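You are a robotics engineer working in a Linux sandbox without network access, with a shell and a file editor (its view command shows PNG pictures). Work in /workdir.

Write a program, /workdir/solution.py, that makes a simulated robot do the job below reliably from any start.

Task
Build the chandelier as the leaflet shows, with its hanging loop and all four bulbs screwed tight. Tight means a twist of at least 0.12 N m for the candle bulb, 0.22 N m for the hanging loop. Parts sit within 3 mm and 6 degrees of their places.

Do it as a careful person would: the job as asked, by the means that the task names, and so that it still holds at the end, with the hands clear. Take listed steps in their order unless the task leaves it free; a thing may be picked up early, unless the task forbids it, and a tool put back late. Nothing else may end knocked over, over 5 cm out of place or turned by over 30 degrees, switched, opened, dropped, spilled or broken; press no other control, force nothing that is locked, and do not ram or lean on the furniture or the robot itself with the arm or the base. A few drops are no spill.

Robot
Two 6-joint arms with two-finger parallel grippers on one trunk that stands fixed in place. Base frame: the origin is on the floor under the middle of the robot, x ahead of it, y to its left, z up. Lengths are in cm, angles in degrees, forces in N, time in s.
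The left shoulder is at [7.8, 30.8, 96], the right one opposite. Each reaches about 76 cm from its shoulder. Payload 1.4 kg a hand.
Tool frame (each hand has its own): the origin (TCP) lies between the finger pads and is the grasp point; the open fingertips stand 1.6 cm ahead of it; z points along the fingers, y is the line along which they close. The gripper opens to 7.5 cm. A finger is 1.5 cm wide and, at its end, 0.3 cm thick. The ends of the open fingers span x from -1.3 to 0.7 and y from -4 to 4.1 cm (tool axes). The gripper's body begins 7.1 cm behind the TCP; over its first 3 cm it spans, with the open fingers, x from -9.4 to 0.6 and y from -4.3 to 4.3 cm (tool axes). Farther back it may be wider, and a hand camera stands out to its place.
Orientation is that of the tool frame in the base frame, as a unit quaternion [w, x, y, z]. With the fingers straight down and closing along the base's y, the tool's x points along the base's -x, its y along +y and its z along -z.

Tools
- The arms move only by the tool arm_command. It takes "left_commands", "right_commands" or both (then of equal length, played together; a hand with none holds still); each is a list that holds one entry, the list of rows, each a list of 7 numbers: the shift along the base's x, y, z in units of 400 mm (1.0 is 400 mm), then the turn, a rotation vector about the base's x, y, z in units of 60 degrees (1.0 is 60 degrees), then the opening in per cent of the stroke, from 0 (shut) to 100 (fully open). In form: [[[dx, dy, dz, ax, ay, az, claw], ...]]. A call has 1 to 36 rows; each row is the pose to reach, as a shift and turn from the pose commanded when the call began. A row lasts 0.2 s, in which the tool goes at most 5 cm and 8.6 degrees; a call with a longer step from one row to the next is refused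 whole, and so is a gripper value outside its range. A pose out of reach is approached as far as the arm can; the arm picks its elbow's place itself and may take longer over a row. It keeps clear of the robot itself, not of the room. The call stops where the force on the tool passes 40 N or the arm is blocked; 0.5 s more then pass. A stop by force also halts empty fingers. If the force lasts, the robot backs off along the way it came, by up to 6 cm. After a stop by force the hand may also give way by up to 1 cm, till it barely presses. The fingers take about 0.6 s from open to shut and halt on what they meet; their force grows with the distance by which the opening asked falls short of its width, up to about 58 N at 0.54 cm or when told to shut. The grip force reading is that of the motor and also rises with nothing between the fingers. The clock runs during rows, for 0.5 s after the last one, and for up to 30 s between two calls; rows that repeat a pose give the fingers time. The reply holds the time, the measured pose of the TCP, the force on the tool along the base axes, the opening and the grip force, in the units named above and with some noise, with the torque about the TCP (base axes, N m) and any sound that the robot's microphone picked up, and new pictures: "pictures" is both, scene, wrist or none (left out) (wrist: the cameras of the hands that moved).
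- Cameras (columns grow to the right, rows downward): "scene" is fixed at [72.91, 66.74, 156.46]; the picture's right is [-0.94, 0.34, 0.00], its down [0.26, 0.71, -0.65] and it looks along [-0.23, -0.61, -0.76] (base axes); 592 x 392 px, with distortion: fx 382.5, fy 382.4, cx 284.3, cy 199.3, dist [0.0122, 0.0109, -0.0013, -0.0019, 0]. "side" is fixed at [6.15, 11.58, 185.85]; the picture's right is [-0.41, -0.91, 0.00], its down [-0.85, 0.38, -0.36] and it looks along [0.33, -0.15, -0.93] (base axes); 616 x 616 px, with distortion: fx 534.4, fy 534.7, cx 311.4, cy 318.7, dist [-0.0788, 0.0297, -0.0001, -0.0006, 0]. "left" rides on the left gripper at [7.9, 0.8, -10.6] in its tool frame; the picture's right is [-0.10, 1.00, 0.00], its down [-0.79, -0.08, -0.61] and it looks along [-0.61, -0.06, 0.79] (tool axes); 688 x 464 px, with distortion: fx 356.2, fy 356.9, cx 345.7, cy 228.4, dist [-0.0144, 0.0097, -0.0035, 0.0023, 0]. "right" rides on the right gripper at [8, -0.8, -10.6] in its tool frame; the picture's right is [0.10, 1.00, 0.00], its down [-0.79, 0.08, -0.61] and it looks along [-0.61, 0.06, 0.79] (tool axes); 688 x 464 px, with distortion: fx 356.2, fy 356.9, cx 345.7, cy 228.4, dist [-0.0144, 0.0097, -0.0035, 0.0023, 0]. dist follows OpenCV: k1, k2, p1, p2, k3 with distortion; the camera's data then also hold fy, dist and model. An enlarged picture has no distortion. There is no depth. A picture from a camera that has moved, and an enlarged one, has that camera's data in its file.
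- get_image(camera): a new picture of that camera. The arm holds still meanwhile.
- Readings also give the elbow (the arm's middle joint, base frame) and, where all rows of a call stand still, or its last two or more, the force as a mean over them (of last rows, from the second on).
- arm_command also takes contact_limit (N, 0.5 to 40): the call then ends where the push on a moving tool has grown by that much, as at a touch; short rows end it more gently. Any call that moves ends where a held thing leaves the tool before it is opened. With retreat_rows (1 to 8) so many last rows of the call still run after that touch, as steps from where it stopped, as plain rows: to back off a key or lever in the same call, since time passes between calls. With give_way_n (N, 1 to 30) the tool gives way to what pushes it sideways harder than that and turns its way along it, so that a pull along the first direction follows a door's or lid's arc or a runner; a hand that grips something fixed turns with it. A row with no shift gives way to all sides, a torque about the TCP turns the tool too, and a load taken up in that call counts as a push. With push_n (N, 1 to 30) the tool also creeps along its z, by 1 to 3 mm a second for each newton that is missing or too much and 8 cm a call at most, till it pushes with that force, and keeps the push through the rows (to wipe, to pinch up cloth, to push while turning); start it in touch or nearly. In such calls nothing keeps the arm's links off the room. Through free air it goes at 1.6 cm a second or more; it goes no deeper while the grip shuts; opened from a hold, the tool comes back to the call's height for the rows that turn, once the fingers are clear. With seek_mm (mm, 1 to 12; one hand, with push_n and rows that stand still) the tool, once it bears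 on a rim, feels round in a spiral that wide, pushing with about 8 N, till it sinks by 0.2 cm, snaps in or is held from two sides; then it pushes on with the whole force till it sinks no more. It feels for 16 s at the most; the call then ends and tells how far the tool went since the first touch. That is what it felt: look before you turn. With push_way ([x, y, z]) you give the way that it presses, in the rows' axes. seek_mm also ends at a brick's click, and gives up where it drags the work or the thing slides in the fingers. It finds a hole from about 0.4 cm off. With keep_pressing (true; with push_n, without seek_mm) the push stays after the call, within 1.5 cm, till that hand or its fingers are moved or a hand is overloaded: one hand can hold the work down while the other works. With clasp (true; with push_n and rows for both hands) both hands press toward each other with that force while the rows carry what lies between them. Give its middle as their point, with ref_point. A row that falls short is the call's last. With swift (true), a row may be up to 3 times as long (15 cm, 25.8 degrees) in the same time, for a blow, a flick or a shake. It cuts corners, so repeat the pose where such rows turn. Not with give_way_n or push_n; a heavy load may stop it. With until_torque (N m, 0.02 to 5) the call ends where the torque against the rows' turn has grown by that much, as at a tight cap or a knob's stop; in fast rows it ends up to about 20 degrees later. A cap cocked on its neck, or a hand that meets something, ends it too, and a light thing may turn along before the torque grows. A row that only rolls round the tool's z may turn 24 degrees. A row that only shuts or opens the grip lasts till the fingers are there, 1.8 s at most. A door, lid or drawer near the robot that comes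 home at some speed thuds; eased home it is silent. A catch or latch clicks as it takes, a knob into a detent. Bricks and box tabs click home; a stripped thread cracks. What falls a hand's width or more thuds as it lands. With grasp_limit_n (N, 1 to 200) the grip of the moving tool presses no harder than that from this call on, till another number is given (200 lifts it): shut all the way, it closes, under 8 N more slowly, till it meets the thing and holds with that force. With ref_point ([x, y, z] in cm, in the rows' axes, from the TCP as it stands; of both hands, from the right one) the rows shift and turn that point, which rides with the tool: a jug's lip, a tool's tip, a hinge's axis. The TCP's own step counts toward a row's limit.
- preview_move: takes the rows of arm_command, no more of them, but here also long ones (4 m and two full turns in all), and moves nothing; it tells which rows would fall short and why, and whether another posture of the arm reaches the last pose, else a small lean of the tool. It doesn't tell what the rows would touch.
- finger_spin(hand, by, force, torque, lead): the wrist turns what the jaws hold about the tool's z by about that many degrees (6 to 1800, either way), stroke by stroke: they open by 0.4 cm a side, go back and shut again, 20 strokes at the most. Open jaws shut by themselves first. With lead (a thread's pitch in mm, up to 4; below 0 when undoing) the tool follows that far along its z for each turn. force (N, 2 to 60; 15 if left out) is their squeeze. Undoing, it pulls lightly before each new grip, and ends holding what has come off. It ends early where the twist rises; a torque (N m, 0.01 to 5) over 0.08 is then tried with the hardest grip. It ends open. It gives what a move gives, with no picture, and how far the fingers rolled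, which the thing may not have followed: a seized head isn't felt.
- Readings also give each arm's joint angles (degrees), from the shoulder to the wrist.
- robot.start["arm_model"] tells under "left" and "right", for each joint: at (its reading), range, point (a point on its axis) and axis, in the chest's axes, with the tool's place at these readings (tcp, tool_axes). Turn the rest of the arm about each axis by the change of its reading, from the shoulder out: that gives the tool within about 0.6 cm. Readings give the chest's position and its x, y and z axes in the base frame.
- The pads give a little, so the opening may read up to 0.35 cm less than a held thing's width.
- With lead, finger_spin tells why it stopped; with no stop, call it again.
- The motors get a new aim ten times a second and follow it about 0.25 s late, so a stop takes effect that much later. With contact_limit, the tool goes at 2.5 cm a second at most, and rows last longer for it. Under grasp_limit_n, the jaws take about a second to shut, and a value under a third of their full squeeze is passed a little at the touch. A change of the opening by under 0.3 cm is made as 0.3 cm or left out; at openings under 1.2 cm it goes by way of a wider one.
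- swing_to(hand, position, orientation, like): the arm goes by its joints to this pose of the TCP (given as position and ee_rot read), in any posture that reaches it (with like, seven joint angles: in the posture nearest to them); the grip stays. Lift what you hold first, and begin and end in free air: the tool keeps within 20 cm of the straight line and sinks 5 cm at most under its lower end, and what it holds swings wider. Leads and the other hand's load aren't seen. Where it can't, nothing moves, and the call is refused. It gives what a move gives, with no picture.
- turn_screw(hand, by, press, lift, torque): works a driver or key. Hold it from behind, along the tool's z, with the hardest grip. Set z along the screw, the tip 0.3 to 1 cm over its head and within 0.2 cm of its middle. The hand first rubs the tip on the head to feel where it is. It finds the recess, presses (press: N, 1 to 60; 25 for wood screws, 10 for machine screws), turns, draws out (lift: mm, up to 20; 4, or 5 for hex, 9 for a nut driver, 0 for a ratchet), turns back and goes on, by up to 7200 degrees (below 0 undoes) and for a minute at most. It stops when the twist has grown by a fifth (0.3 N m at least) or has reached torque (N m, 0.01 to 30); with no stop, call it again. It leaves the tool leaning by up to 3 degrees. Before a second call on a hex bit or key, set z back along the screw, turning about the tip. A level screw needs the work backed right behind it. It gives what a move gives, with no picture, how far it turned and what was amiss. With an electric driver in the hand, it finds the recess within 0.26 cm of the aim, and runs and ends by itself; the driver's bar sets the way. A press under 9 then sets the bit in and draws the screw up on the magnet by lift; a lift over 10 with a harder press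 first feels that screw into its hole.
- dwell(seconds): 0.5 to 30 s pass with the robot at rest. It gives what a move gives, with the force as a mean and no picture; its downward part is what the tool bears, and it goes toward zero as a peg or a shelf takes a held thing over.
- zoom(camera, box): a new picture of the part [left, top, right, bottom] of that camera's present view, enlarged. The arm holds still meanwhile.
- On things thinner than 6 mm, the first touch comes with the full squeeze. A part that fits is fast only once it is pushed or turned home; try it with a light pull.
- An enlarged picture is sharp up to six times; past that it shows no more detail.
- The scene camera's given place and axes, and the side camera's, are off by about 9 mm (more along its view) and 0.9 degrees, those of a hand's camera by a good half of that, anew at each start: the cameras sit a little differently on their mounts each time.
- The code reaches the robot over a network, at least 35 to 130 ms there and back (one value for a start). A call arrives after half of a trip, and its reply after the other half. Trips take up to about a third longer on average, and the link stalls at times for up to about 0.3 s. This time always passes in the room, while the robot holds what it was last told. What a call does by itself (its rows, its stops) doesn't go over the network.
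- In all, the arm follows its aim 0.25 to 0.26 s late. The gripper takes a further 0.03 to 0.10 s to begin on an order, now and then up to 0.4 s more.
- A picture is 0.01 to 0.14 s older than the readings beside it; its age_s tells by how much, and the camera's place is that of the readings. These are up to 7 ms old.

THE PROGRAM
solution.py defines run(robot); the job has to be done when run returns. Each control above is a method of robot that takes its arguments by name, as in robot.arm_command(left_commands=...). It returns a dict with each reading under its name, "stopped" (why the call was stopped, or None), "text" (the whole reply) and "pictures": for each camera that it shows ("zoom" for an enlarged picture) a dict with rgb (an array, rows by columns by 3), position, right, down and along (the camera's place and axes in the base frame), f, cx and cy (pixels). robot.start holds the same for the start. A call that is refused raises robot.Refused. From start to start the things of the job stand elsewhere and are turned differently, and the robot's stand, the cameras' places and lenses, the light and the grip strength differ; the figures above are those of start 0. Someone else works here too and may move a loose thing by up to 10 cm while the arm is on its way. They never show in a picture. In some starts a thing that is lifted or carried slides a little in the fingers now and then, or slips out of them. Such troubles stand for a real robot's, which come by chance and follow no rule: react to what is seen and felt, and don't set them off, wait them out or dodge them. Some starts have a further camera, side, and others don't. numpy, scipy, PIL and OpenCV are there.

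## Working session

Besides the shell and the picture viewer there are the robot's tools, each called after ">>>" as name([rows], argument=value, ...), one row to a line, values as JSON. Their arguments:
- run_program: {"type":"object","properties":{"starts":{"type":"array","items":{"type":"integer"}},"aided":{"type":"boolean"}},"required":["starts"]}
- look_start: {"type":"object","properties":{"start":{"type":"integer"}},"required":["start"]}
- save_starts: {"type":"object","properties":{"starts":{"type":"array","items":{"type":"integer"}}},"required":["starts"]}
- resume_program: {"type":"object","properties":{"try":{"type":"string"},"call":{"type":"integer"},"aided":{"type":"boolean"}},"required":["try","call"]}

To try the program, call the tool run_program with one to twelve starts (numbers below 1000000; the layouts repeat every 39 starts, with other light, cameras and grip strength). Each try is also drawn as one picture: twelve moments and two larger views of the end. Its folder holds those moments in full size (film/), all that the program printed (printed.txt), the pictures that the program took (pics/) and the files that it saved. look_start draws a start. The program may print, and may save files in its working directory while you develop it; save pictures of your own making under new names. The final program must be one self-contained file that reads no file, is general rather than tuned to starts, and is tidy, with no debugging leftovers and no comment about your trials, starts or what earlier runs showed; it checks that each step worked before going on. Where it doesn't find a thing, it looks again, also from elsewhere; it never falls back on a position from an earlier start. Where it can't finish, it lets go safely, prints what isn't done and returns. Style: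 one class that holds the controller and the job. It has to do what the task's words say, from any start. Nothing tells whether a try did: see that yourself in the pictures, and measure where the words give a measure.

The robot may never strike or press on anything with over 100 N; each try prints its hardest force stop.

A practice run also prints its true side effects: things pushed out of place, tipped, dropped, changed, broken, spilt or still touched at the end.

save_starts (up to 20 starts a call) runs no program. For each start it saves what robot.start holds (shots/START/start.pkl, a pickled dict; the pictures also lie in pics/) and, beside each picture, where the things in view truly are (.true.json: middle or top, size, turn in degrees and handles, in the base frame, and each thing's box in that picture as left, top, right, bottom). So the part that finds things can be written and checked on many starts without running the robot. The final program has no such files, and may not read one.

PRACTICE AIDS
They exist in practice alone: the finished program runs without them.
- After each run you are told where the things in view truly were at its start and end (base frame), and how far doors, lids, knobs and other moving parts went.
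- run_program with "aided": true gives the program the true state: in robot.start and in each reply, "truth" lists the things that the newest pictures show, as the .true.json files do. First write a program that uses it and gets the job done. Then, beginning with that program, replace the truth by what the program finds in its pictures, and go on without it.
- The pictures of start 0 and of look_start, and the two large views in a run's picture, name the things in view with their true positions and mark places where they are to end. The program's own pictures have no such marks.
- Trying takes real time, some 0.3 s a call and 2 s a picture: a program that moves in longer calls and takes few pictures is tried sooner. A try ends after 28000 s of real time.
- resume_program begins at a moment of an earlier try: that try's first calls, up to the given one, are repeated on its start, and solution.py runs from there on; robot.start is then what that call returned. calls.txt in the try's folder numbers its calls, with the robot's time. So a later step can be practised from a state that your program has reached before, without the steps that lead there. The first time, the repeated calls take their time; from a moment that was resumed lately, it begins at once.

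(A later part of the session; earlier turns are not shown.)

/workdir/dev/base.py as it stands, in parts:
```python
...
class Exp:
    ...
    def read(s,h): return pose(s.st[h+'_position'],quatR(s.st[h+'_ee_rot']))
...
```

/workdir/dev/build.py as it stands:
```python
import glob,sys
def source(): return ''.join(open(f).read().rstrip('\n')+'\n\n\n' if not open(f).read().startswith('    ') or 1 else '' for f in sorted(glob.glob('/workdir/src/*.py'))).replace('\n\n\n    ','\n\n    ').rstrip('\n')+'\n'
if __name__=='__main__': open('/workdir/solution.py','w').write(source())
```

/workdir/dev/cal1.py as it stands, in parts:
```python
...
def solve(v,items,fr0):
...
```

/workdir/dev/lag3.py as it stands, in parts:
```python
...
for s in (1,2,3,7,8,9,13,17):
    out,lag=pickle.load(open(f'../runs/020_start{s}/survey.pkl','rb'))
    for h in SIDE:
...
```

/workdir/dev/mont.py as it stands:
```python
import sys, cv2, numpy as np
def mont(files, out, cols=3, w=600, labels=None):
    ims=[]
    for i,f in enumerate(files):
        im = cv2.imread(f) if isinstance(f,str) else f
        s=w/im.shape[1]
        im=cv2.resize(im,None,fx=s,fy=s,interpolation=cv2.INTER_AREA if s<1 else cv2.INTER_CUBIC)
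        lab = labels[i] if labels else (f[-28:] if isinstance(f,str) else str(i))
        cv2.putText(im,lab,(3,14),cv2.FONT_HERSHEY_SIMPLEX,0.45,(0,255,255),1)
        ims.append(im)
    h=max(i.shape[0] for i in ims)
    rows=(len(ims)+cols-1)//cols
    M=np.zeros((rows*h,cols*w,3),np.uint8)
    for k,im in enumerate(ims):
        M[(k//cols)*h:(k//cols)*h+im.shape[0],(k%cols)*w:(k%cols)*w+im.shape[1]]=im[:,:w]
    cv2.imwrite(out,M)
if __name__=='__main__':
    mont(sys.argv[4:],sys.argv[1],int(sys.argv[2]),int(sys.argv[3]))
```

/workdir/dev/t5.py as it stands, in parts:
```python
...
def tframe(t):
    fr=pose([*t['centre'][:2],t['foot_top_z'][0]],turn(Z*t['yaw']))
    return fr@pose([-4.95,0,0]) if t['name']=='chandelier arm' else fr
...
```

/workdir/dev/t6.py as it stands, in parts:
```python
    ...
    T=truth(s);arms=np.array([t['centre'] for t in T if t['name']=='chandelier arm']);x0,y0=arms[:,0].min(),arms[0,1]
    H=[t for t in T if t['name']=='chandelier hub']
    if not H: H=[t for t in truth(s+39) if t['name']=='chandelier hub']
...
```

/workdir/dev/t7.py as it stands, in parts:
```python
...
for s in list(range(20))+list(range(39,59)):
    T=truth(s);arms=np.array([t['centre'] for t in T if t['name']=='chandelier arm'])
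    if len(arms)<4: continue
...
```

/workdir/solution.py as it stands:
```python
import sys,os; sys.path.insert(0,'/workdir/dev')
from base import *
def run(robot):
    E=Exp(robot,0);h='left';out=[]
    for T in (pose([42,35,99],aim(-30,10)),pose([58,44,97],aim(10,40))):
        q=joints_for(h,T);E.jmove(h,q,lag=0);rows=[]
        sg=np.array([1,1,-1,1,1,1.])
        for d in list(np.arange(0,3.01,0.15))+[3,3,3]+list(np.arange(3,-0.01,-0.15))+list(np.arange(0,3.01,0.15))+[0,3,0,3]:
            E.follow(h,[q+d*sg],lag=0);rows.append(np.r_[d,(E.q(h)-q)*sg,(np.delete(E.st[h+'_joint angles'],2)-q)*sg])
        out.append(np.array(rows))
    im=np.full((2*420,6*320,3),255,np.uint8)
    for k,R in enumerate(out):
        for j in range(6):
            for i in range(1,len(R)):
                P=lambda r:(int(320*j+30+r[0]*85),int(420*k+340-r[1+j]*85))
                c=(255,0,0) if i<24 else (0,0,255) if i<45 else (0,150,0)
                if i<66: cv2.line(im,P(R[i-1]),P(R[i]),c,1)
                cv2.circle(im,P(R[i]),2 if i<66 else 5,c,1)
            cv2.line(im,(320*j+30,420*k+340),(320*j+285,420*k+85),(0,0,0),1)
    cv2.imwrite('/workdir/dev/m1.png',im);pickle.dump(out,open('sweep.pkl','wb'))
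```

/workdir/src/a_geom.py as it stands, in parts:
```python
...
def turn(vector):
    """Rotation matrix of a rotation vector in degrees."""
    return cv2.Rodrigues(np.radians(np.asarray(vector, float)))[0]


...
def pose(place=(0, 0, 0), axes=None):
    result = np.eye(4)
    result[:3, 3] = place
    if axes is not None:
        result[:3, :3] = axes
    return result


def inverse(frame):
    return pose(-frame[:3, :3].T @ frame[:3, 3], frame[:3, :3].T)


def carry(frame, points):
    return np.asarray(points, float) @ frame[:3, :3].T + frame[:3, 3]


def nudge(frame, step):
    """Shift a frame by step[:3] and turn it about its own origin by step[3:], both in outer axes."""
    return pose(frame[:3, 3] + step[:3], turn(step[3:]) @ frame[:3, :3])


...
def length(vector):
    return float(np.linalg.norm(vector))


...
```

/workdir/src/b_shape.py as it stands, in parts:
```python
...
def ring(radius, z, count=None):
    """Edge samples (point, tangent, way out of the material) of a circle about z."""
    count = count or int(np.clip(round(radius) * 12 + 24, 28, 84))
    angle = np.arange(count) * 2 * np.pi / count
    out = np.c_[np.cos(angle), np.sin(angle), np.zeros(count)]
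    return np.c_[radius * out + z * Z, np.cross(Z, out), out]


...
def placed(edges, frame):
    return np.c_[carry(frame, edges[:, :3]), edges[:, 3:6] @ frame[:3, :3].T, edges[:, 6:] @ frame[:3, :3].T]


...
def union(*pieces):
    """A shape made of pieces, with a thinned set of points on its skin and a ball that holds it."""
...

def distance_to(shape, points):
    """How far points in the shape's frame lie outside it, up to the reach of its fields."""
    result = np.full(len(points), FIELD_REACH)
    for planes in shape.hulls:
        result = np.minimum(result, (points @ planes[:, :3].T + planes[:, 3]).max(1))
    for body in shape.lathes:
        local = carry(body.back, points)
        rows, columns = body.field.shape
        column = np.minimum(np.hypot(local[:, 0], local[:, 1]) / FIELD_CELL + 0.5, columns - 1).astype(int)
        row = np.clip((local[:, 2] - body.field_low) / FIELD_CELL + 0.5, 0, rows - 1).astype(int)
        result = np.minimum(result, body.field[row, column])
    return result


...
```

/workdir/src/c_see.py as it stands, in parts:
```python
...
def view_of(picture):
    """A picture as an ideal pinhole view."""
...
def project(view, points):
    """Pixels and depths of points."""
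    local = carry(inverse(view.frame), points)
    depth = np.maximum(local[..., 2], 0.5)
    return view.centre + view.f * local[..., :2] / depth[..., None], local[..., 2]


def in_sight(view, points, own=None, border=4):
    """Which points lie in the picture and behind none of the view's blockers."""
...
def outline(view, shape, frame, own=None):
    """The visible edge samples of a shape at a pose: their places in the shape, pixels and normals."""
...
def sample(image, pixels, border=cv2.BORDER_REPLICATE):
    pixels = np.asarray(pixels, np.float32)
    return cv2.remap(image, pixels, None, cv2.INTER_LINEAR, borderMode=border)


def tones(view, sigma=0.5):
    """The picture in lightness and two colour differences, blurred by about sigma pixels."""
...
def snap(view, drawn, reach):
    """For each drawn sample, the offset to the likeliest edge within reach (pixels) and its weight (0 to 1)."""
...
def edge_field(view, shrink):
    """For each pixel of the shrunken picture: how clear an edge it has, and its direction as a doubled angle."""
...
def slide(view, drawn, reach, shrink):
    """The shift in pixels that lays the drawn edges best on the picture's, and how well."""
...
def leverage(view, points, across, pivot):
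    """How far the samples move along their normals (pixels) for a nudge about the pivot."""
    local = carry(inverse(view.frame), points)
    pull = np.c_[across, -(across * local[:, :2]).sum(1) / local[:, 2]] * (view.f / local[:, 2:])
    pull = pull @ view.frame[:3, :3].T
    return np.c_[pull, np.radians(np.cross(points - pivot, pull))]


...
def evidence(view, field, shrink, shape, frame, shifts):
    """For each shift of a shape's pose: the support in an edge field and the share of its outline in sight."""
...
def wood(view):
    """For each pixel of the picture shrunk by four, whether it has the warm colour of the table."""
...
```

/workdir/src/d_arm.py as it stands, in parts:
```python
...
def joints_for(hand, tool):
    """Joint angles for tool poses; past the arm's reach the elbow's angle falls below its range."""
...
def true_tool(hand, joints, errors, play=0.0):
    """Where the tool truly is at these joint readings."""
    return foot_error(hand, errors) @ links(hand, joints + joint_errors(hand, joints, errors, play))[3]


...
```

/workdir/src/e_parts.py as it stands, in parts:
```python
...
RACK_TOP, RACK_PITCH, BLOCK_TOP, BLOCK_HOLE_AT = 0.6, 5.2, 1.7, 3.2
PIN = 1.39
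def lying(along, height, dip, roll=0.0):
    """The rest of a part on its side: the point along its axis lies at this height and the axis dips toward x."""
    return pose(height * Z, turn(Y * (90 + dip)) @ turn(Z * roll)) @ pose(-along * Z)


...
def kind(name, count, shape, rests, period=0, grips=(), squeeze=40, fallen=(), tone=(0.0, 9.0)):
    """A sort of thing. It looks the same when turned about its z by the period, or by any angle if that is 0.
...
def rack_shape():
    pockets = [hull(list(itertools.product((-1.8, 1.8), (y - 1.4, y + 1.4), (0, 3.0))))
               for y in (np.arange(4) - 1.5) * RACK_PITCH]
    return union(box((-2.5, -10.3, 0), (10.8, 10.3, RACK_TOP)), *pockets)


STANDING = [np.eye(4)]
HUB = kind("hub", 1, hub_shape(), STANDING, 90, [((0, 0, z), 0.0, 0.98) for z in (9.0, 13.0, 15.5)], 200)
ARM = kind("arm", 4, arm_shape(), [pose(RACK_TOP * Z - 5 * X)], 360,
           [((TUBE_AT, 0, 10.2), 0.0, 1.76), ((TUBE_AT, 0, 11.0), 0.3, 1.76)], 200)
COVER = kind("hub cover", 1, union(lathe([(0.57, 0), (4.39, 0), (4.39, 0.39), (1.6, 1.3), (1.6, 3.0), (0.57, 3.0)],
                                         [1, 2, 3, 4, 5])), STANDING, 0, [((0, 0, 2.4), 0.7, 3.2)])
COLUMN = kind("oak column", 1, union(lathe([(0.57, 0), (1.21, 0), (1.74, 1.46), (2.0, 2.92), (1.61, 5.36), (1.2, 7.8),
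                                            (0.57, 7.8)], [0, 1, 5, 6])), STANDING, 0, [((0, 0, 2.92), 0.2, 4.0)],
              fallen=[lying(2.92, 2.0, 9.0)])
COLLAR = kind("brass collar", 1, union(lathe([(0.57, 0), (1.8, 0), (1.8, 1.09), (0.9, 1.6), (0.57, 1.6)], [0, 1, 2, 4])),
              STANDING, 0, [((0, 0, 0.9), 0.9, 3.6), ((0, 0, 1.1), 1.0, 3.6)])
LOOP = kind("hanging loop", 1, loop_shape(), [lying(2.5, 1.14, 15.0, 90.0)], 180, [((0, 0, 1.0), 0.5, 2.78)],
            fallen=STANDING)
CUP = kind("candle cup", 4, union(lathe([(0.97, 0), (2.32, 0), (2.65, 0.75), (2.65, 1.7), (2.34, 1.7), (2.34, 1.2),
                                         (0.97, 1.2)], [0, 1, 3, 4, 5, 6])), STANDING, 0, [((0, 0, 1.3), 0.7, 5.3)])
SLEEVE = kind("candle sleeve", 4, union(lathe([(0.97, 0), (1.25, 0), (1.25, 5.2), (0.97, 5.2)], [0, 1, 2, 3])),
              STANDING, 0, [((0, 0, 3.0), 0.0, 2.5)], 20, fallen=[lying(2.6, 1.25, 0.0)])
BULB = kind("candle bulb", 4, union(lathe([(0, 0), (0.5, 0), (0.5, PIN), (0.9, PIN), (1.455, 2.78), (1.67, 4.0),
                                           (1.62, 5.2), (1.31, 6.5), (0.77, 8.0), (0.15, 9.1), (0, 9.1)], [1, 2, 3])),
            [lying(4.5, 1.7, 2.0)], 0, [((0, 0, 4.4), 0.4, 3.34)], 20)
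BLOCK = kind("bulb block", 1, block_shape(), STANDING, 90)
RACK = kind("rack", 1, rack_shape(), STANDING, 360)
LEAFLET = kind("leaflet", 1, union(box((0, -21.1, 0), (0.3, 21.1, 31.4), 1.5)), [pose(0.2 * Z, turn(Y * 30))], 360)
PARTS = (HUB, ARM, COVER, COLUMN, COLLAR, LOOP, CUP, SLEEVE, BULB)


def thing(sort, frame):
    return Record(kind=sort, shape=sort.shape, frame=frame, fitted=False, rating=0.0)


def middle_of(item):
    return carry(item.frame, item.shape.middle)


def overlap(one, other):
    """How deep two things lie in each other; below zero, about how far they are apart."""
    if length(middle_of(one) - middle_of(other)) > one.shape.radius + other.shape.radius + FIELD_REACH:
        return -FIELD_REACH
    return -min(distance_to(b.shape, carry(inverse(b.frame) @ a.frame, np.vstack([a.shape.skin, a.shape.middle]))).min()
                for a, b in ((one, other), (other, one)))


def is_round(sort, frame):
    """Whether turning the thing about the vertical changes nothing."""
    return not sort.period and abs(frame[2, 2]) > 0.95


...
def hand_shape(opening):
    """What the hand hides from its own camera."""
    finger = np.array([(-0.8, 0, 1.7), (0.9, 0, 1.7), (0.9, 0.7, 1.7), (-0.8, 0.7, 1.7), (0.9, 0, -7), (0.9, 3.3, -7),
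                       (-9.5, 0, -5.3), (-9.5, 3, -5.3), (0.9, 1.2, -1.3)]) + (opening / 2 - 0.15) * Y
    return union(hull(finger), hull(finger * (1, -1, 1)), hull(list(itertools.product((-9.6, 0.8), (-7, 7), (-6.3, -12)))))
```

```bash
cd /workdir; cat > src/f_map.py <<'E'
# ---------------------------------------------------------------- finding things

SLACK = np.array([0.05, 0.05, 0.05, 0.08, 0.08, 0.08])
TILE = 16.0


def camera_pose(hand, joints, errors, play):
    return true_tool(hand, joints, errors, play) @ nudge(MOUNT[hand], errors[15:])


def camera_slopes(view, errors):
    """The camera's pose for a view by the arm's errors, and how it changes with each of them."""
    frame = camera_pose(view.hand, view.joints, errors, view.play)
    changed = [camera_pose(view.hand, view.joints, errors + 1e-3 * step, view.play) for step in np.eye(len(errors))]
    turns = np.array(changed)[:, :3, :3] @ frame[:3, :3].T
    shifts = np.array(changed)[:, :3, 3] - frame[:3, 3]
    return frame, np.c_[shifts, np.degrees(turns[:, (2, 0, 1), (1, 2, 0)])].T / 1e-3


def block_view(view, things):
    """Tell a view what may hide things from it."""
    view.blockers = [Record(shape=hand_shape(view.opening), frame=view.frame @ inverse(view.mount))] + list(things)


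def register(view, things, covariance):
    """Move a view's camera, as far as its covariance allows, till the known things lie on their edges."""
    block_view(view, things)
    drawings = [(item, outline(view, item.shape, item.frame, item)) for item in things]
    if sum(len(drawn.pixels) for _, drawn in drawings) < 30:
        return
    points = np.vstack([carry(item.frame, drawn.points) for item, drawn in drawings])
    drawn = Record(pixels=project(view, points)[0], across=np.vstack([drawn.across for _, drawn in drawings]))
    start, prior = view.frame, np.linalg.inv(covariance)

    def pull_toward(offset, weight):
        lever = -leverage(view, points, drawn.across, view.frame[:3, 3])
        weighted = lever.T * weight
        step = np.linalg.solve(prior + weighted @ lever, weighted @ offset - prior @ gap(view.frame, start))
        view.frame = nudge(view.frame, step)
        drawn.pixels = project(view, points)[0]

    lever = leverage(view, points, drawn.across, start[:3, 3])
    reach = np.clip(4 * np.sqrt(((lever @ covariance) * lever).sum(1).mean()), 14, 90)
    shrink, centre, choices = 3 if reach > 30 else 2, drawn.pixels.mean(0), []
    for angle in np.arange(-int(reach / 18), int(reach / 18) + 1) * 1.6:
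        spin = turn(Z * angle)[:2, :2]
        turned = Record(pixels=(drawn.pixels - centre) @ spin.T + centre, across=drawn.across @ spin.T)
        shift, score = slide(view, turned, reach, shrink)
        choices.append((score, turned.pixels + shift))
    target = max(choices, key=lambda choice: choice[0])[1]
    for _ in range(2):
        pull_toward(((target - drawn.pixels) * drawn.across).sum(1), 5 / len(points))
    for pixels in (9, 7, 6, 5, 4, 4, 3, 3, 2, 2):
        offset, weight = snap(view, drawn, pixels)
        pull_toward(offset, weight / pixels ** 2)


def trace(view, things, reach=2.5):
    """Note in a view where it shows the edges of the things, and how well."""
    block_view(view, things)
    view.traces = []
    for item in things:
        drawn = outline(view, item.shape, item.frame, item)
        if drawn.share > 0.15 and len(drawn.pixels) >= 12 and drawn.scale > 4.5:
            offset, weight = snap(view, drawn, reach)
            view.traces.append(Record(item=item, points=drawn.points, across=drawn.across, weight=weight,
                                      lines=(drawn.pixels * drawn.across).sum(1) + offset,
                                      support=support(view, drawn), share=drawn.share * min(1, drawn.scale / 9)))


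def rate(views, things):
    """Rate each thing by the support that it has over the views."""
    for item in things:
        traces = [(t.support, t.share) for view in views for t in view.traces if t.item is item]
        supports, shares = np.reshape(traces, (-1, 2)).T
        item.sightings = shares.sum()
        item.rating = supports @ shares / (shares.sum() + 0.05)


def adjust(views, things, errors, rounds=3):
    """Bring the arms' errors, the views' cameras and the things' places into agreement with the traced edges.

    Returns the covariance of each arm's errors."""
    count = len(ERROR_MEAN)
    arms = {hand: np.arange(count) + count * k for k, hand in enumerate(SIDE)}
    places = {id(item): 2 * count + 6 * len(views) + 3 * k + np.arange(3) for k, item in enumerate(things)}
    size = 2 * count + 6 * len(views) + 3 * len(things)
    for later in range(rounds):
        stiffness, pull = np.eye(size) * 1e-2, np.zeros(size)

        def add(index, lever, weight, miss):
            stiffness[np.ix_(index, index)] += (lever.T * weight) @ lever
            pull[index] += (lever.T * weight) @ miss

        for hand, index in arms.items():
            add(index, np.eye(count), ERROR_SPREAD ** -2, ERROR_MEAN - errors[hand])
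        for k, view in enumerate(views):
            camera = 2 * count + 6 * k + np.arange(6)
            expected, slopes = camera_slopes(view, errors[view.hand])
            miss = gap(view.frame, expected)
            doubt = 1 + np.mean((miss / SLACK) ** 2) / 4 * (later > 0)
            add(np.r_[arms[view.hand], camera], np.c_[slopes, -np.eye(6)], SLACK ** -2 / doubt, miss)
            for t in view.traces:
                if id(t.item) in places and t.support > 0.15:
                    points = carry(t.item.frame, t.points)
                    miss = t.lines - (project(view, points)[0] * t.across).sum(1)
                    own = leverage(view, points, t.across, t.item.frame[:3, 3])[:, (0, 1, 5)]
                    own[:, 2] *= not is_round(t.item.kind, t.item.frame)
                    weight = t.weight * min(1, 40 / len(points)) / (1 + (miss / 1.5) ** 2)
                    lever = np.c_[-leverage(view, points, t.across, view.frame[:3, 3]), own]
                    add(np.r_[camera, places[id(t.item)]], lever, weight, miss)
        step = np.linalg.solve(stiffness, pull)
        for hand, index in arms.items():
            errors[hand] = errors[hand] + step[index]
        for k, view in enumerate(views):
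            view.frame = nudge(view.frame, step[2 * count + 6 * k:][:6])
        for item in things:
            x, y, yaw = step[places[id(item)]]
            item.frame = nudge(item.frame, np.array([x, y, 0, 0, 0, yaw]))
    held = np.linalg.inv(stiffness[:size - 3 * len(things), :size - 3 * len(things)])
    return {hand: held[np.ix_(index, index)] for hand, index in arms.items()}


def open_field(view):
    """A view's edges at about five pixels a cm, without those on or next to its blockers."""
    shrink = 2 if view.frame[2, 3] > TABLE + 26 else 3
    field = edge_field(view, shrink)
    v, u = np.mgrid[0:view.size[1]:6, 0:view.size[0]:6] + 2.5
    rays = np.c_[(np.c_[u.ravel(), v.ravel()] - view.centre) / view.f, np.ones(u.size)]
    free = in_sight(view, carry(view.frame, rays * 150), border=-6).reshape(u.shape).astype(np.float32)
    free = cv2.resize(cv2.erode(free, np.ones((3, 3))), None, fx=6 / shrink, fy=6 / shrink)
    return field * free[:field.shape[0], :field.shape[1], None], shrink


def wood_share(view, points):
    """The share of the points in a view's picture that lie on the table's colour."""
    pixels = project(view, points[in_sight(view, points)])[0]
    return sample(wood(view), pixels[None] / 4).mean() if len(pixels) > 3 else 0.0


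def looks_right(view, item):
    """Whether a thing has the table around it and the lightness of its kind, or is too hidden to tell."""
    drawn = outline(view, item.shape, item.frame, item)
    if drawn.share < 0.4:
        return True
    around = ring(item.shape.radius + 2, 0, 24)[:, :3] + np.r_[middle_of(item)[:2], TABLE]
    light = tones(view)[..., 0]
    table = np.median(light[2::4, 2::4][wood(view)[:light.shape[0] // 4, :light.shape[1] // 4] > 0.5])
    inside = np.median(sample(light, (drawn.pixels - 0.3 * drawn.scale * drawn.across)[None]))
    item.tone = inside / table
    item.wood = wood_share(view, around)
    return item.wood > 0.25 and item.kind.tone[0] < item.tone < item.kind.tone[1]


def guesses(views, wanted, centres, least):
    """Likely poses for the wanted (kind, rest) pairs in the tiles around the centres, where no blocker is."""
    fields = [open_field(view) for view in views]
    busy = [cv2.GaussianBlur(field[..., 0], (0, 0), 6) for field, _ in fields]
    grid = np.c_[np.mgrid[-TILE / 2:TILE / 2:0.5, -TILE / 2:TILE / 2:0.5].reshape(2, -1).T, np.zeros(int(2 * TILE) ** 2)]
    found = []
    for centre in centres:
        centre = np.r_[centre[:2], TABLE]
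        useful, worth = [], np.zeros(len(grid), bool)
        for view, (field, shrink), edges in zip(views, fields, busy):
            ray = centre - view.frame[:3, 3]
            pixels = project(view, centre + grid + 1.5 * Z)[0][None]
            lively = sample(edges, pixels / shrink, cv2.BORDER_CONSTANT)[0] > 0.06
            on_wood = sample(wood(view), pixels / 4, cv2.BORDER_CONSTANT).mean()
            if length(ray) < 66 and -ray[2] > 0.5 * length(ray) and lively.any() and on_wood > 0.1:
                useful.append((on_wood / length(ray), view, field, shrink))
                worth |= lively
        useful = sorted(useful, key=lambda entry: -entry[0])[:4]
        for sort, rest in wanted if useful else ():
            step = min(15, 45 / sort.shape.radius)
            yaws = [0] if is_round(sort, rest) else np.arange(0, sort.period if rest[2, 2] > 0.95 else 360, step)
            frames = [pose(centre, turn(Z * yaw)) @ rest for yaw in yaws]
            scores = []
            for frame in frames:
                value, sight = sum(np.array(evidence(*entry[1:], sort.shape, frame, grid[worth])) for entry in useful)
                scores.append(value / (sight + 0.3) * (sight > 0.45))
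            scores, shifts = np.array(scores), grid[worth]
            for _ in range(3):
                turned, shifted = np.unravel_index(scores.argmax(), scores.shape)
                if scores[turned, shifted] > least:
                    found.append(thing(sort, pose(shifts[shifted]) @ frames[turned]))
                    found[-1].rating = found[-1].first = scores[turned, shifted]
                    scores[:, np.linalg.norm(shifts - shifts[shifted], axis=1) < 2.5] = 0
    return found


def discover(views, things, wanted, centres, least):
    """Things of the wanted (kind, rest) pairs that the views show besides the known ones, the best first."""
    for view in views:
        block_view(view, things)
    rough = guesses(views, wanted, centres, 0.45 * least)
    found = []
    for item in sorted(rough, key=lambda item: -item.rating):
        if sum(other.kind is item.kind for other in found) < item.kind.count + 2:
            good = [view for view in views if in_sight(view, middle_of(item)[None], border=-20)[0]]
            good = sorted(good, key=lambda view: length(view.frame[:3, 3] - middle_of(item)))[:4]
            item.frame = fit(good, item.shape, item.frame, ON_TABLE, (0.5, 0.4, 0.3, 0.2, 0.15))
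            drawings = [outline(view, item.shape, item.frame) for view in good]
            shares = sum(drawn.share for drawn in drawings)
            item.rating = sum(support(view, d) * d.share for view, d in zip(good, drawings)) / max(shares, 0.8)
            item.sightings, item.views = shares, good
            if item.rating > least and all(looks_right(view, item) for view in good[:1]):
                found.append(item)
    kept = []
    for item in sorted(found, key=lambda item: -item.rating * item.shape.radius ** 0.2):
        if all(overlap(item, other) < 0.35 for other in list(things) + kept):
            alike = [outline(view, item.shape, item.frame).share for view in item.views]
            for view in item.views:
                view.blockers += [Record(shape=other.shape, frame=other.frame) for other in kept]
            if sum(outline(view, item.shape, item.frame).share for view in item.views) > 0.65 * sum(alike):
                kept.append(item)
            for view in item.views:
                block_view(view, things)
    return kept


E
cat > dev/v1.py <<'E'
import sys,pickle,time,json
from build import source
exec(source())
from mont import mont
np.set_printoptions(precision=2,suppress=True,linewidth=170)
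NAMES={'chandelier hub':HUB,'chandelier arm':ARM,'candle cup':CUP,'candle sleeve':SLEEVE,'hub cover':COVER,'oak column':COLUMN,'brass collar':COLLAR}
def truth(s):
    T={}
    for ss in (s%39,s%39+39):
      for c in ('side','scene','left','right'):
        for t in json.load(open(f'/workdir/shots/{ss}/pics/000_{c}.true.json'))['things']: T[t['name'],tuple(t['centre'])]=t
    out=[]
    for t in T.values():
        fr=pose([*t['centre'][:2],t['foot_top_z'][0]],turn(Z*t['yaw']));out.append(thing(NAMES[t['name']],fr@pose([-4.95,0,0]) if t['name']=='chandelier arm' else fr))
    return out
def draw(view,things,label=True):
    im=view.rgb[:,:,::-1].copy()
    for t in things:
        d=outline(view,t.shape,t.frame,t)
        for p in d.pixels: cv2.circle(im,tuple(np.round(p*16).astype(int)),12,(0,255,0),-1,cv2.LINE_AA,4)
        if len(d.pixels) and label: cv2.putText(im,f'{t.kind.name.split()[-1]} {support(view,d):.2f}',tuple(d.pixels.max(0).astype(int)),0,0.5,(0,0,255),1)
    return im
def load(s):
    out,_=pickle.load(open(f'../runs/020_start{s}/survey.pkl','rb'));V=[]
    for o in out:
        v=view_of(o['pic']);v.hand=o['h'];v.joints=joints_for(v.hand,v.frame@inverse(MOUNT[v.hand]));v.play=o['play'];v.opening=o['op'];v.mount=MOUNT[v.hand];V.append(v)
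    return V
CENTRES=[np.array([x,y]) for x in np.arange(24,80,TILE) for y in np.arange(-64,70,TILE)]
def survey(s,verbose=0):
    V=load(s);errors={h:ERROR_MEAN.copy() for h in SIDE};cov={h:np.diag(ERROR_SPREAD**2) for h in SIDE};things=[];views=[];T=truth(s)
    for k,v in enumerate(V):
        t0=time.process_time();v.frame,sl=camera_slopes(v,errors[v.hand]);f0=v.frame;v.mount=nudge(MOUNT[v.hand],errors[v.hand][15:])
        register(v,things,sl@cov[v.hand]@sl.T+np.diag((3*SLACK)**2));trace(v,things);views.append(v);g=gap(v.frame,f0);t1=time.process_time()
        cov=adjust(views,things,errors);rate(views,things);t2=time.process_time()
        for t in things:
            if t.rating<0.27 and verbose: print('     drop',t.kind.name,middle_of(t),round(t.rating,2))
        things=[t for t in things if t.rating>=0.27]
        wanted=[(q,r) for q in PARTS+(BLOCK,) for r in q.rests if sum(t.kind is q for t in things)<q.count]
        new=discover([v],things,wanted,CENTRES,0.36) if wanted else [];t3=time.process_time();things+=new;trace(v,things);cov=adjust(views,things,errors,2)
        if verbose:
          print(k,g,'sup',np.round(np.mean([t.support for t in v.traces] or [0]),2),len(v.traces),'time',np.round([t1-t0,t2-t1,t3-t2],1))
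          for t in new:
            d=min([length(middle_of(t)-middle_of(u)) for u in T if u.kind is t.kind] or [-1]);print('     new',t.kind.name,middle_of(t),'first %.2f rating %.2f share %.2f tone %.2f wood %.2f  d %.1f'%(t.first,t.rating,t.sightings,getattr(t,'tone',-1),getattr(t,'wood',-1),d))
        v.pic=draw(v,things);v.maps={}
    return views,things,errors,T
if __name__=='__main__':
    views,things,errors,T=survey(int(sys.argv[1]),1)
    mont([v.pic for v in views],'m1.png',5,390)
E
cd dev; time OMP_NUM_THREADS=1 python v1.py 9
```

```text
0 [0. 0. 0. 0. 0. 0.] sup 0.6 10 time [0.  0.  3.7]
     new hub [53.83 14.71 83.2 ] first 0.36 rating 0.65 share 1.00 tone 0.47 wood 1.00  d 0.6
     new candle bulb [27.51 -3.68 75.7 ] first 0.43 rating 0.67 share 1.00 tone 1.34 wood 0.80  d -1.0
     new brass collar [44.05 -5.77 74.8 ] first 0.42 rating 0.73 share 1.00 tone 0.75 wood 1.00  d 1.6
     new candle sleeve [35.92 -2.1  76.6 ] first 0.51 rating 0.68 share 1.00 tone 1.13 wood 0.94  d 1.4
     new candle sleeve [25.24  9.39 76.6 ] first 0.46 rating 0.68 share 1.00 tone 1.07 wood 0.73  d 1.3
     new candle sleeve [ 54.05 -10.06  76.6 ] first 0.45 rating 0.63 share 0.87 tone 1.09 wood 0.94  d 1.5
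     new candle cup [54.41  3.66 74.85] first 0.43 rating 0.60 share 1.00 tone 0.81 wood 0.87  d 1.0
     new candle cup [33.26  7.42 74.85] first 0.47 rating 0.55 share 1.00 tone 0.79 wood 1.00  d 1.3
     new candle bulb [ 32.37 -17.36  75.7 ] first 0.36 rating 0.43 share 1.00 tone 1.41 wood 0.96  d -1.0
     new arm [26.36  9.83 80.7 ] first 0.23 rating 0.37 share 1.00 tone 0.94 wood 0.47  d 21.2
     drop arm [25.99  9.6  80.7 ] 0.18
1 [-0.21  0.05 -0.18  0.33  0.53 -0.6 ] sup 0.59 11 time [0.1 0.  2.3]
     new candle bulb [39.23 12.71 75.7 ] first 0.53 rating 0.69 share 0.69 tone 1.34 wood 1.00  d -1.0
     new hanging loop [43.25 10.94 75.07] first 0.28 rating 0.45 share 0.80 tone 0.53 wood 0.51  d -1.0
2 [ 0.01  0.23 -0.36  0.08  0.09 -0.02] sup 0.72 10 time [0.1 0.1 1.9]
     new candle bulb [18.96 13.1  75.7 ] first 0.37 rating 0.40 share 1.00 tone 0.65 wood 0.38  d -1.0
     drop hanging loop [42.48 10.76 75.07] 0.22
3 [-0.2  -0.12  0.05  0.13  0.43 -0.48] sup 0.61 7 time [0.1 0.1 1.4]
     new arm [30.49 39.97 80.7 ] first 0.31 rating 0.56 share 0.98 tone 0.50 wood 0.94  d 9.3
     new arm [36.52 40.16 80.7 ] first 0.28 rating 0.53 share 1.00 tone 0.54 wood 0.90  d 9.5
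     new arm [42.47 40.18 80.7 ] first 0.22 rating 0.49 share 1.00 tone 0.58 wood 0.93  d 9.4
     new candle cup [49.94 54.41 74.85] first 0.37 rating 0.61 share 1.00 tone 0.75 wood 1.00  d 0.7
     new candle cup [37.42 53.07 74.85] first 0.34 rating 0.56 share 1.00 tone 0.84 wood 1.00  d 1.0
4 [ 0.22  0.54  0.17 -0.32 -0.23 -0.01] sup 0.51 6 time [0.1 0.1 1.2]
     new arm [27.61 30.82 80.7 ] first 0.34 rating 0.54 share 0.66 tone 0.66 wood 0.79  d 0.9
     new hanging loop [43.66 30.07 75.07] first 0.32 rating 0.37 share 1.00 tone 0.69 wood 0.97  d -1.0
     drop candle bulb [18.95 13.03 75.7 ] 0.25
5 [-0.01  0.    0.17 -0.21 -0.    0.28] sup 0.73 8 time [0.1 0.1 0.9]
     drop hanging loop [43.6  30.   75.07] 0.16
6 [-0.    0.14  0.03 -0.09  0.    0.21] sup 0.5 11 time [0.1 0.1 1. ]
     new hanging loop [23.08 21.02 75.07] first 0.27 rating 0.46 share 1.00 tone 0.78 wood 0.70  d -1.0
     new hanging loop [23.05 18.58 75.07] first 0.26 rating 0.45 share 1.00 tone 0.79 wood 0.71  d -1.0
     new candle bulb [29.   29.43 75.7 ] first 0.28 rating 0.40 share 0.92 tone 0.94 wood 0.92  d -1.0
     new hanging loop [23.04 14.59 75.07] first 0.25 rating 0.43 share 1.00 tone 0.79 wood 0.71  d -1.0
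7 [ 0.07  0.04  0.06  0.26 -0.37 -0.07] sup 0.54 4 time [0.1 0.1 0.2]
8 [-0.04  0.1  -0.05 -0.23 -0.13  0.1 ] sup 0.48 8 time [0.1 0.2 0.3]
9 [-0.    0.07  0.16 -0.09  0.01  0.24] sup 0.53 10 time [0.2 0.2 0.2]
     drop hanging loop [23.24 18.69 75.07] 0.25
     drop hanging loop [23.24 14.7  75.07] 0.23
10 [-0.58 -0.35 -1.04 -2.15  0.9   0.72] sup 0.38 10 time [0.2 0.2 0.3]
     new candle sleeve [ 54.95 -26.42  76.6 ] first 0.36 rating 0.62 share 1.00 tone 1.09 wood 1.00  d 0.4
     drop candle bulb [ 31.58 -20.74  75.7 ] 0.2
     drop hanging loop [23.76 21.02 75.07] 0.26
11 [-0.12  0.34  0.4   0.15 -0.41 -0.63] sup 0.58 11 time [0.1 0.2 1. ]
     new bulb block [ 30.61 -18.89  74.85] first 0.34 rating 0.46 share 0.67 tone 1.22 wood 1.00  d -1.0
     new candle bulb [70.  -6.  75.7] first 0.25 rating 0.37 share 1.00 tone 1.22 wood 0.67  d -1.0
12 [-0.27 -0.15  0.13  0.07 -0.48 -0.46] sup 0.66 11 time [0.1 0.2 0.4]
     drop candle bulb [70.26 -6.03 75.7 ] 0.26
13 [-0.09 -0.33  0.08 -0.15 -0.01  0.19] sup 0.48 4 time [0.1 0.2 0.6]
     new candle bulb [ 45.   -39.04  75.7 ] first 0.40 rating 0.62 share 1.00 tone 1.26 wood 1.00  d -1.0
     new hanging loop [ 40.57 -29.12  75.07] first 0.31 rating 0.39 share 1.00 tone 0.32 wood 1.00  d -1.0
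14 [-0.16 -0.18  0.19 -0.29  0.11 -0.1 ] sup 0.57 3 time [0.1 0.3 0. ]
     new hub cover [ 29.58 -38.43  75.5 ] first 0.60 rating 0.85 share 1.00 tone 0.43 wood 1.00  d 0.8
     drop candle sleeve [ 55.34 -26.77  76.6 ] 0.22
15 [-0.23 -0.17 -0.05  0.4  -0.26  0.13] sup 0.54 8 time [0.1 0.3 0.1]
     new candle sleeve [ 55.04 -26.57  76.6 ] first 0.24 rating 0.40 share 1.00 tone 1.09 wood 1.00  d 0.5
16 [-0.05  0.04 -0.17 -0.11 -0.    0.31] sup 0.62 5 time [0.1 0.3 0. ]
     new oak column [ 31.12 -28.36  77.9 ] first 0.28 rating 0.67 share 1.00 tone 0.96 wood 1.00  d 0.6
17 [ 0.57  0.42  0.06  0.68 -0.4   0.04] sup 0.49 3 time [0.1 0.3 0. ]
18 [-0.15 -0.01  0.07  0.1  -0.09 -0.28] sup 0.65 4 time [0.1 0.3 0. ]
19 [-0.14 -0.1   0.04 -0.06 -0.34  0.23] sup 0.6 5 time [0.1 0.3 0. ]
real	0m25.551s
user	0m25.272s
sys	0m0.300s
```

```bash
cd /workdir; python - <<'E'
s=open('src/b_shape.py').read()
s=s.replace('''def distance_to(''','''def moved(shape, frame):
    back = inverse(frame)
    lathes = [Record(**{**vars(body), "frame": frame @ body.frame, "back": body.back @ back}) for body in shape.lathes]
    return Record(edges=placed(shape.edges, frame), lathes=lathes, hulls=[planes @ back for planes in shape.hulls],
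                  skin=carry(frame, shape.skin))


def distance_to(''')
open('src/b_shape.py','w').write(s)
s=open('src/e_parts.py').read()
s=s.replace('''RACK = kind("rack", 1, rack_shape(), STANDING, 360)
''','''RACK = kind("rack", 1, rack_shape(), STANDING, 360)
RACK_PLACES = [pose([0, (k - 1.5) * RACK_PITCH, RACK_TOP]) for k in range(4)]
FULL_RACK = kind("rack of arms", 1, union(RACK.shape, *[moved(ARM.shape, place) for place in RACK_PLACES]),
                 [pose(-5 * X)], 360)
''')
s=s.replace('[lying(4.5, 1.7, 2.0)], 0, [((0, 0, 4.4), 0.4, 3.34)], 20)','[lying(4.5, 1.7, 2.0), pose((BLOCK_TOP - PIN) * Z)], 0, [((0, 0, 4.4), 0.4, 3.34)], 20, tone=(1.0, 9.0))')
s=s.replace('fallen=STANDING)','fallen=STANDING, tone=(0.0, 0.58))')
s=s.replace('''PARTS = (HUB, ARM, COVER, COLUMN, COLLAR, LOOP, CUP, SLEEVE, BULB)''','''AT_START = (HUB, FULL_RACK, COVER, COLUMN, COLLAR, LOOP, CUP, SLEEVE, BULB, BLOCK)''')
open('src/e_parts.py','w').write(s)
s=open('src/f_map.py').read()
s=s.replace('''def trace(view, things, reach=2.5):
    """Note in a view where it shows the edges of the things, and how well."""''','''def trace(view, things, play=0):
    """Note in a view where it shows the edges of the things, and how well; each may be off by play pixels."""''')
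s=s.replace('''            offset, weight = snap(view, drawn, reach)
            view.traces''','''            if play:
                drawn.pixels += slide(view, drawn, play, 1)[0]
            offset, weight = snap(view, drawn, 2.5)
            view.traces''')
s=s.replace('''            drawings = [outline(view, item.shape, item.frame) for view in good]''','''            drawings = [outline(view, item.shape, item.frame) for view in good]''')
open('src/f_map.py','w').write(s)
s=open('dev/v1.py').read()
s=s.replace("trace(v,things);views","trace(v,things,7);views").replace("trace(v,things);cov","trace(v,things,7);cov").replace("PARTS+(BLOCK,)","AT_START").replace("0.36) if","0.48) if").replace('0.27','0.33')
s=s.replace('''    return views,things,errors,T
''','''    t0=time.process_time()
    for play in(5,0):
        for v in views: trace(v,things,play);v.maps={}
        adjust(views,things,errors)
    rate(views,things)
    for t in things:
        if t.rating<0.33: print('     late drop',t.kind.name,middle_of(t),round(t.rating,2))
    things=[t for t in things if t.rating>=0.33]
    wanted=[(q,r) for q in AT_START for r in q.rests if sum(t.kind is q for t in things)<q.count]
    new=discover(views,things,wanted,CENTRES,0.3) if wanted else [];things+=new
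    for t in new: print('     late new',t.kind.name,middle_of(t),round(t.rating,2))
    print(s,'final',time.process_time()-t0,[(q.name,q.count-sum(t.kind is q for t in things)) for q in AT_START if sum(t.kind is q for t in things)!=q.count])
    print('  ',' '.join(f'{t.kind.name.split()[-1]}:{t.rating:.2f}/{t.sightings:.0f}' for t in sorted(things,key=lambda t:t.kind.name)))
    A,B=[],[]
    for t in things:
        c=[u for u in T if u.kind is t.kind]
        if c: A.append(t.frame[:2,3]);B.append(min(c,key=lambda u:length(u.frame[:3,3]-t.frame[:3,3])).frame[:2,3])
    A,B=np.array(A),np.array(B);a,b=A-A.mean(0),B-B.mean(0);an=np.degrees(np.arctan2((a[:,0]*b[:,1]-a[:,1]*b[:,0]).sum(),(a*b).sum()));print('   shift',(B-A).mean(0),'turn %.2f'%an,'res',np.linalg.norm(a@turn(Z*an)[:2,:2].T-b,axis=1))
    k=np.array([gap(v.frame,camera_slopes(v,errors[v.hand])[0]) for v in views]);print('   kin',np.abs(k).max(0),k.std(0))
    for v in views: block_view(v,things);v.pic=draw(v,things);v.maps={}
    return views,things,errors,T
''')
s=s.replace('''    views,things,errors,T=survey(int(sys.argv[1]),1)
''','''  for s in sys.argv[2:]:
    views,things,errors,T=survey(int(s),int(sys.argv[1]))
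    pickle.dump(([Record(**{k:x for k,x in vars(v).items() if k not in('pic','blockers','traces','maps')}) for v in views],[(t.kind.name,t.frame) for t in things],errors),open(f'/tmp/map{s}.pkl','wb'))
''')
open('dev/v1.py','w').write(s)
E
cd dev; export OMP_NUM_THREADS=1 OPENBLAS_NUM_THREADS=1; (python v1.py 0 1 2 3 7 > /tmp/a.txt 2>&1 &  python v1.py 0 8 13 17 9 > /tmp/b.txt 2>&1; wait); cat /tmp/a.txt /tmp/b.txt
```

```text
Traceback (most recent call last):
  File "/workdir/dev/v1.py", line 68, in <module>
    views,things,errors,T=survey(int(s),int(sys.argv[1]))
                          ~~~~~~^^^^^^^^^^^^^^^^^^^^^^^^^
  File "/workdir/dev/v1.py", line 39, in survey
    new=discover([v],things,wanted,CENTRES,0.48) if wanted else [];t3=time.process_time();things+=new;trace(v,things,7);cov=adjust(views,things,errors,2)
        ~~~~~~~~^^^^^^^^^^^^^^^^^^^^^^^^^^^^^^^^
  File "<string>", line 884, in discover
  File "<string>", line 868, in guesses
  File "<string>", line 868, in <genexpr>
  File "<string>", line 435, in evidence
  File "<string>", line 366, in match
  File "<string>", line 315, in sample
cv2.error: OpenCV(4.12.0) /io/opencv/modules/imgproc/src/imgwarp.cpp:1703: error: (-215:Assertion failed) !_map1.empty() in function 'remap'

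Traceback (most recent call last):
  File "/workdir/dev/v1.py", line 68, in <module>
    views,things,errors,T=survey(int(s),int(sys.argv[1]))
                          ~~~~~~^^^^^^^^^^^^^^^^^^^^^^^^^
  File "/workdir/dev/v1.py", line 39, in survey
    new=discover([v],things,wanted,CENTRES,0.48) if wanted else [];t3=time.process_time();things+=new;trace(v,things,7);cov=adjust(views,things,errors,2)
        ~~~~~~~~^^^^^^^^^^^^^^^^^^^^^^^^^^^^^^^^
  File "<string>", line 884, in discover
  File "<string>", line 868, in guesses
  File "<string>", line 868, in <genexpr>
  File "<string>", line 435, in evidence
  File "<string>", line 366, in match
  File "<string>", line 315, in sample
cv2.error: OpenCV(4.12.0) /io/opencv/modules/imgproc/src/imgwarp.cpp:1703: error: (-215:Assertion failed) !_map1.empty() in function 'remap'
```

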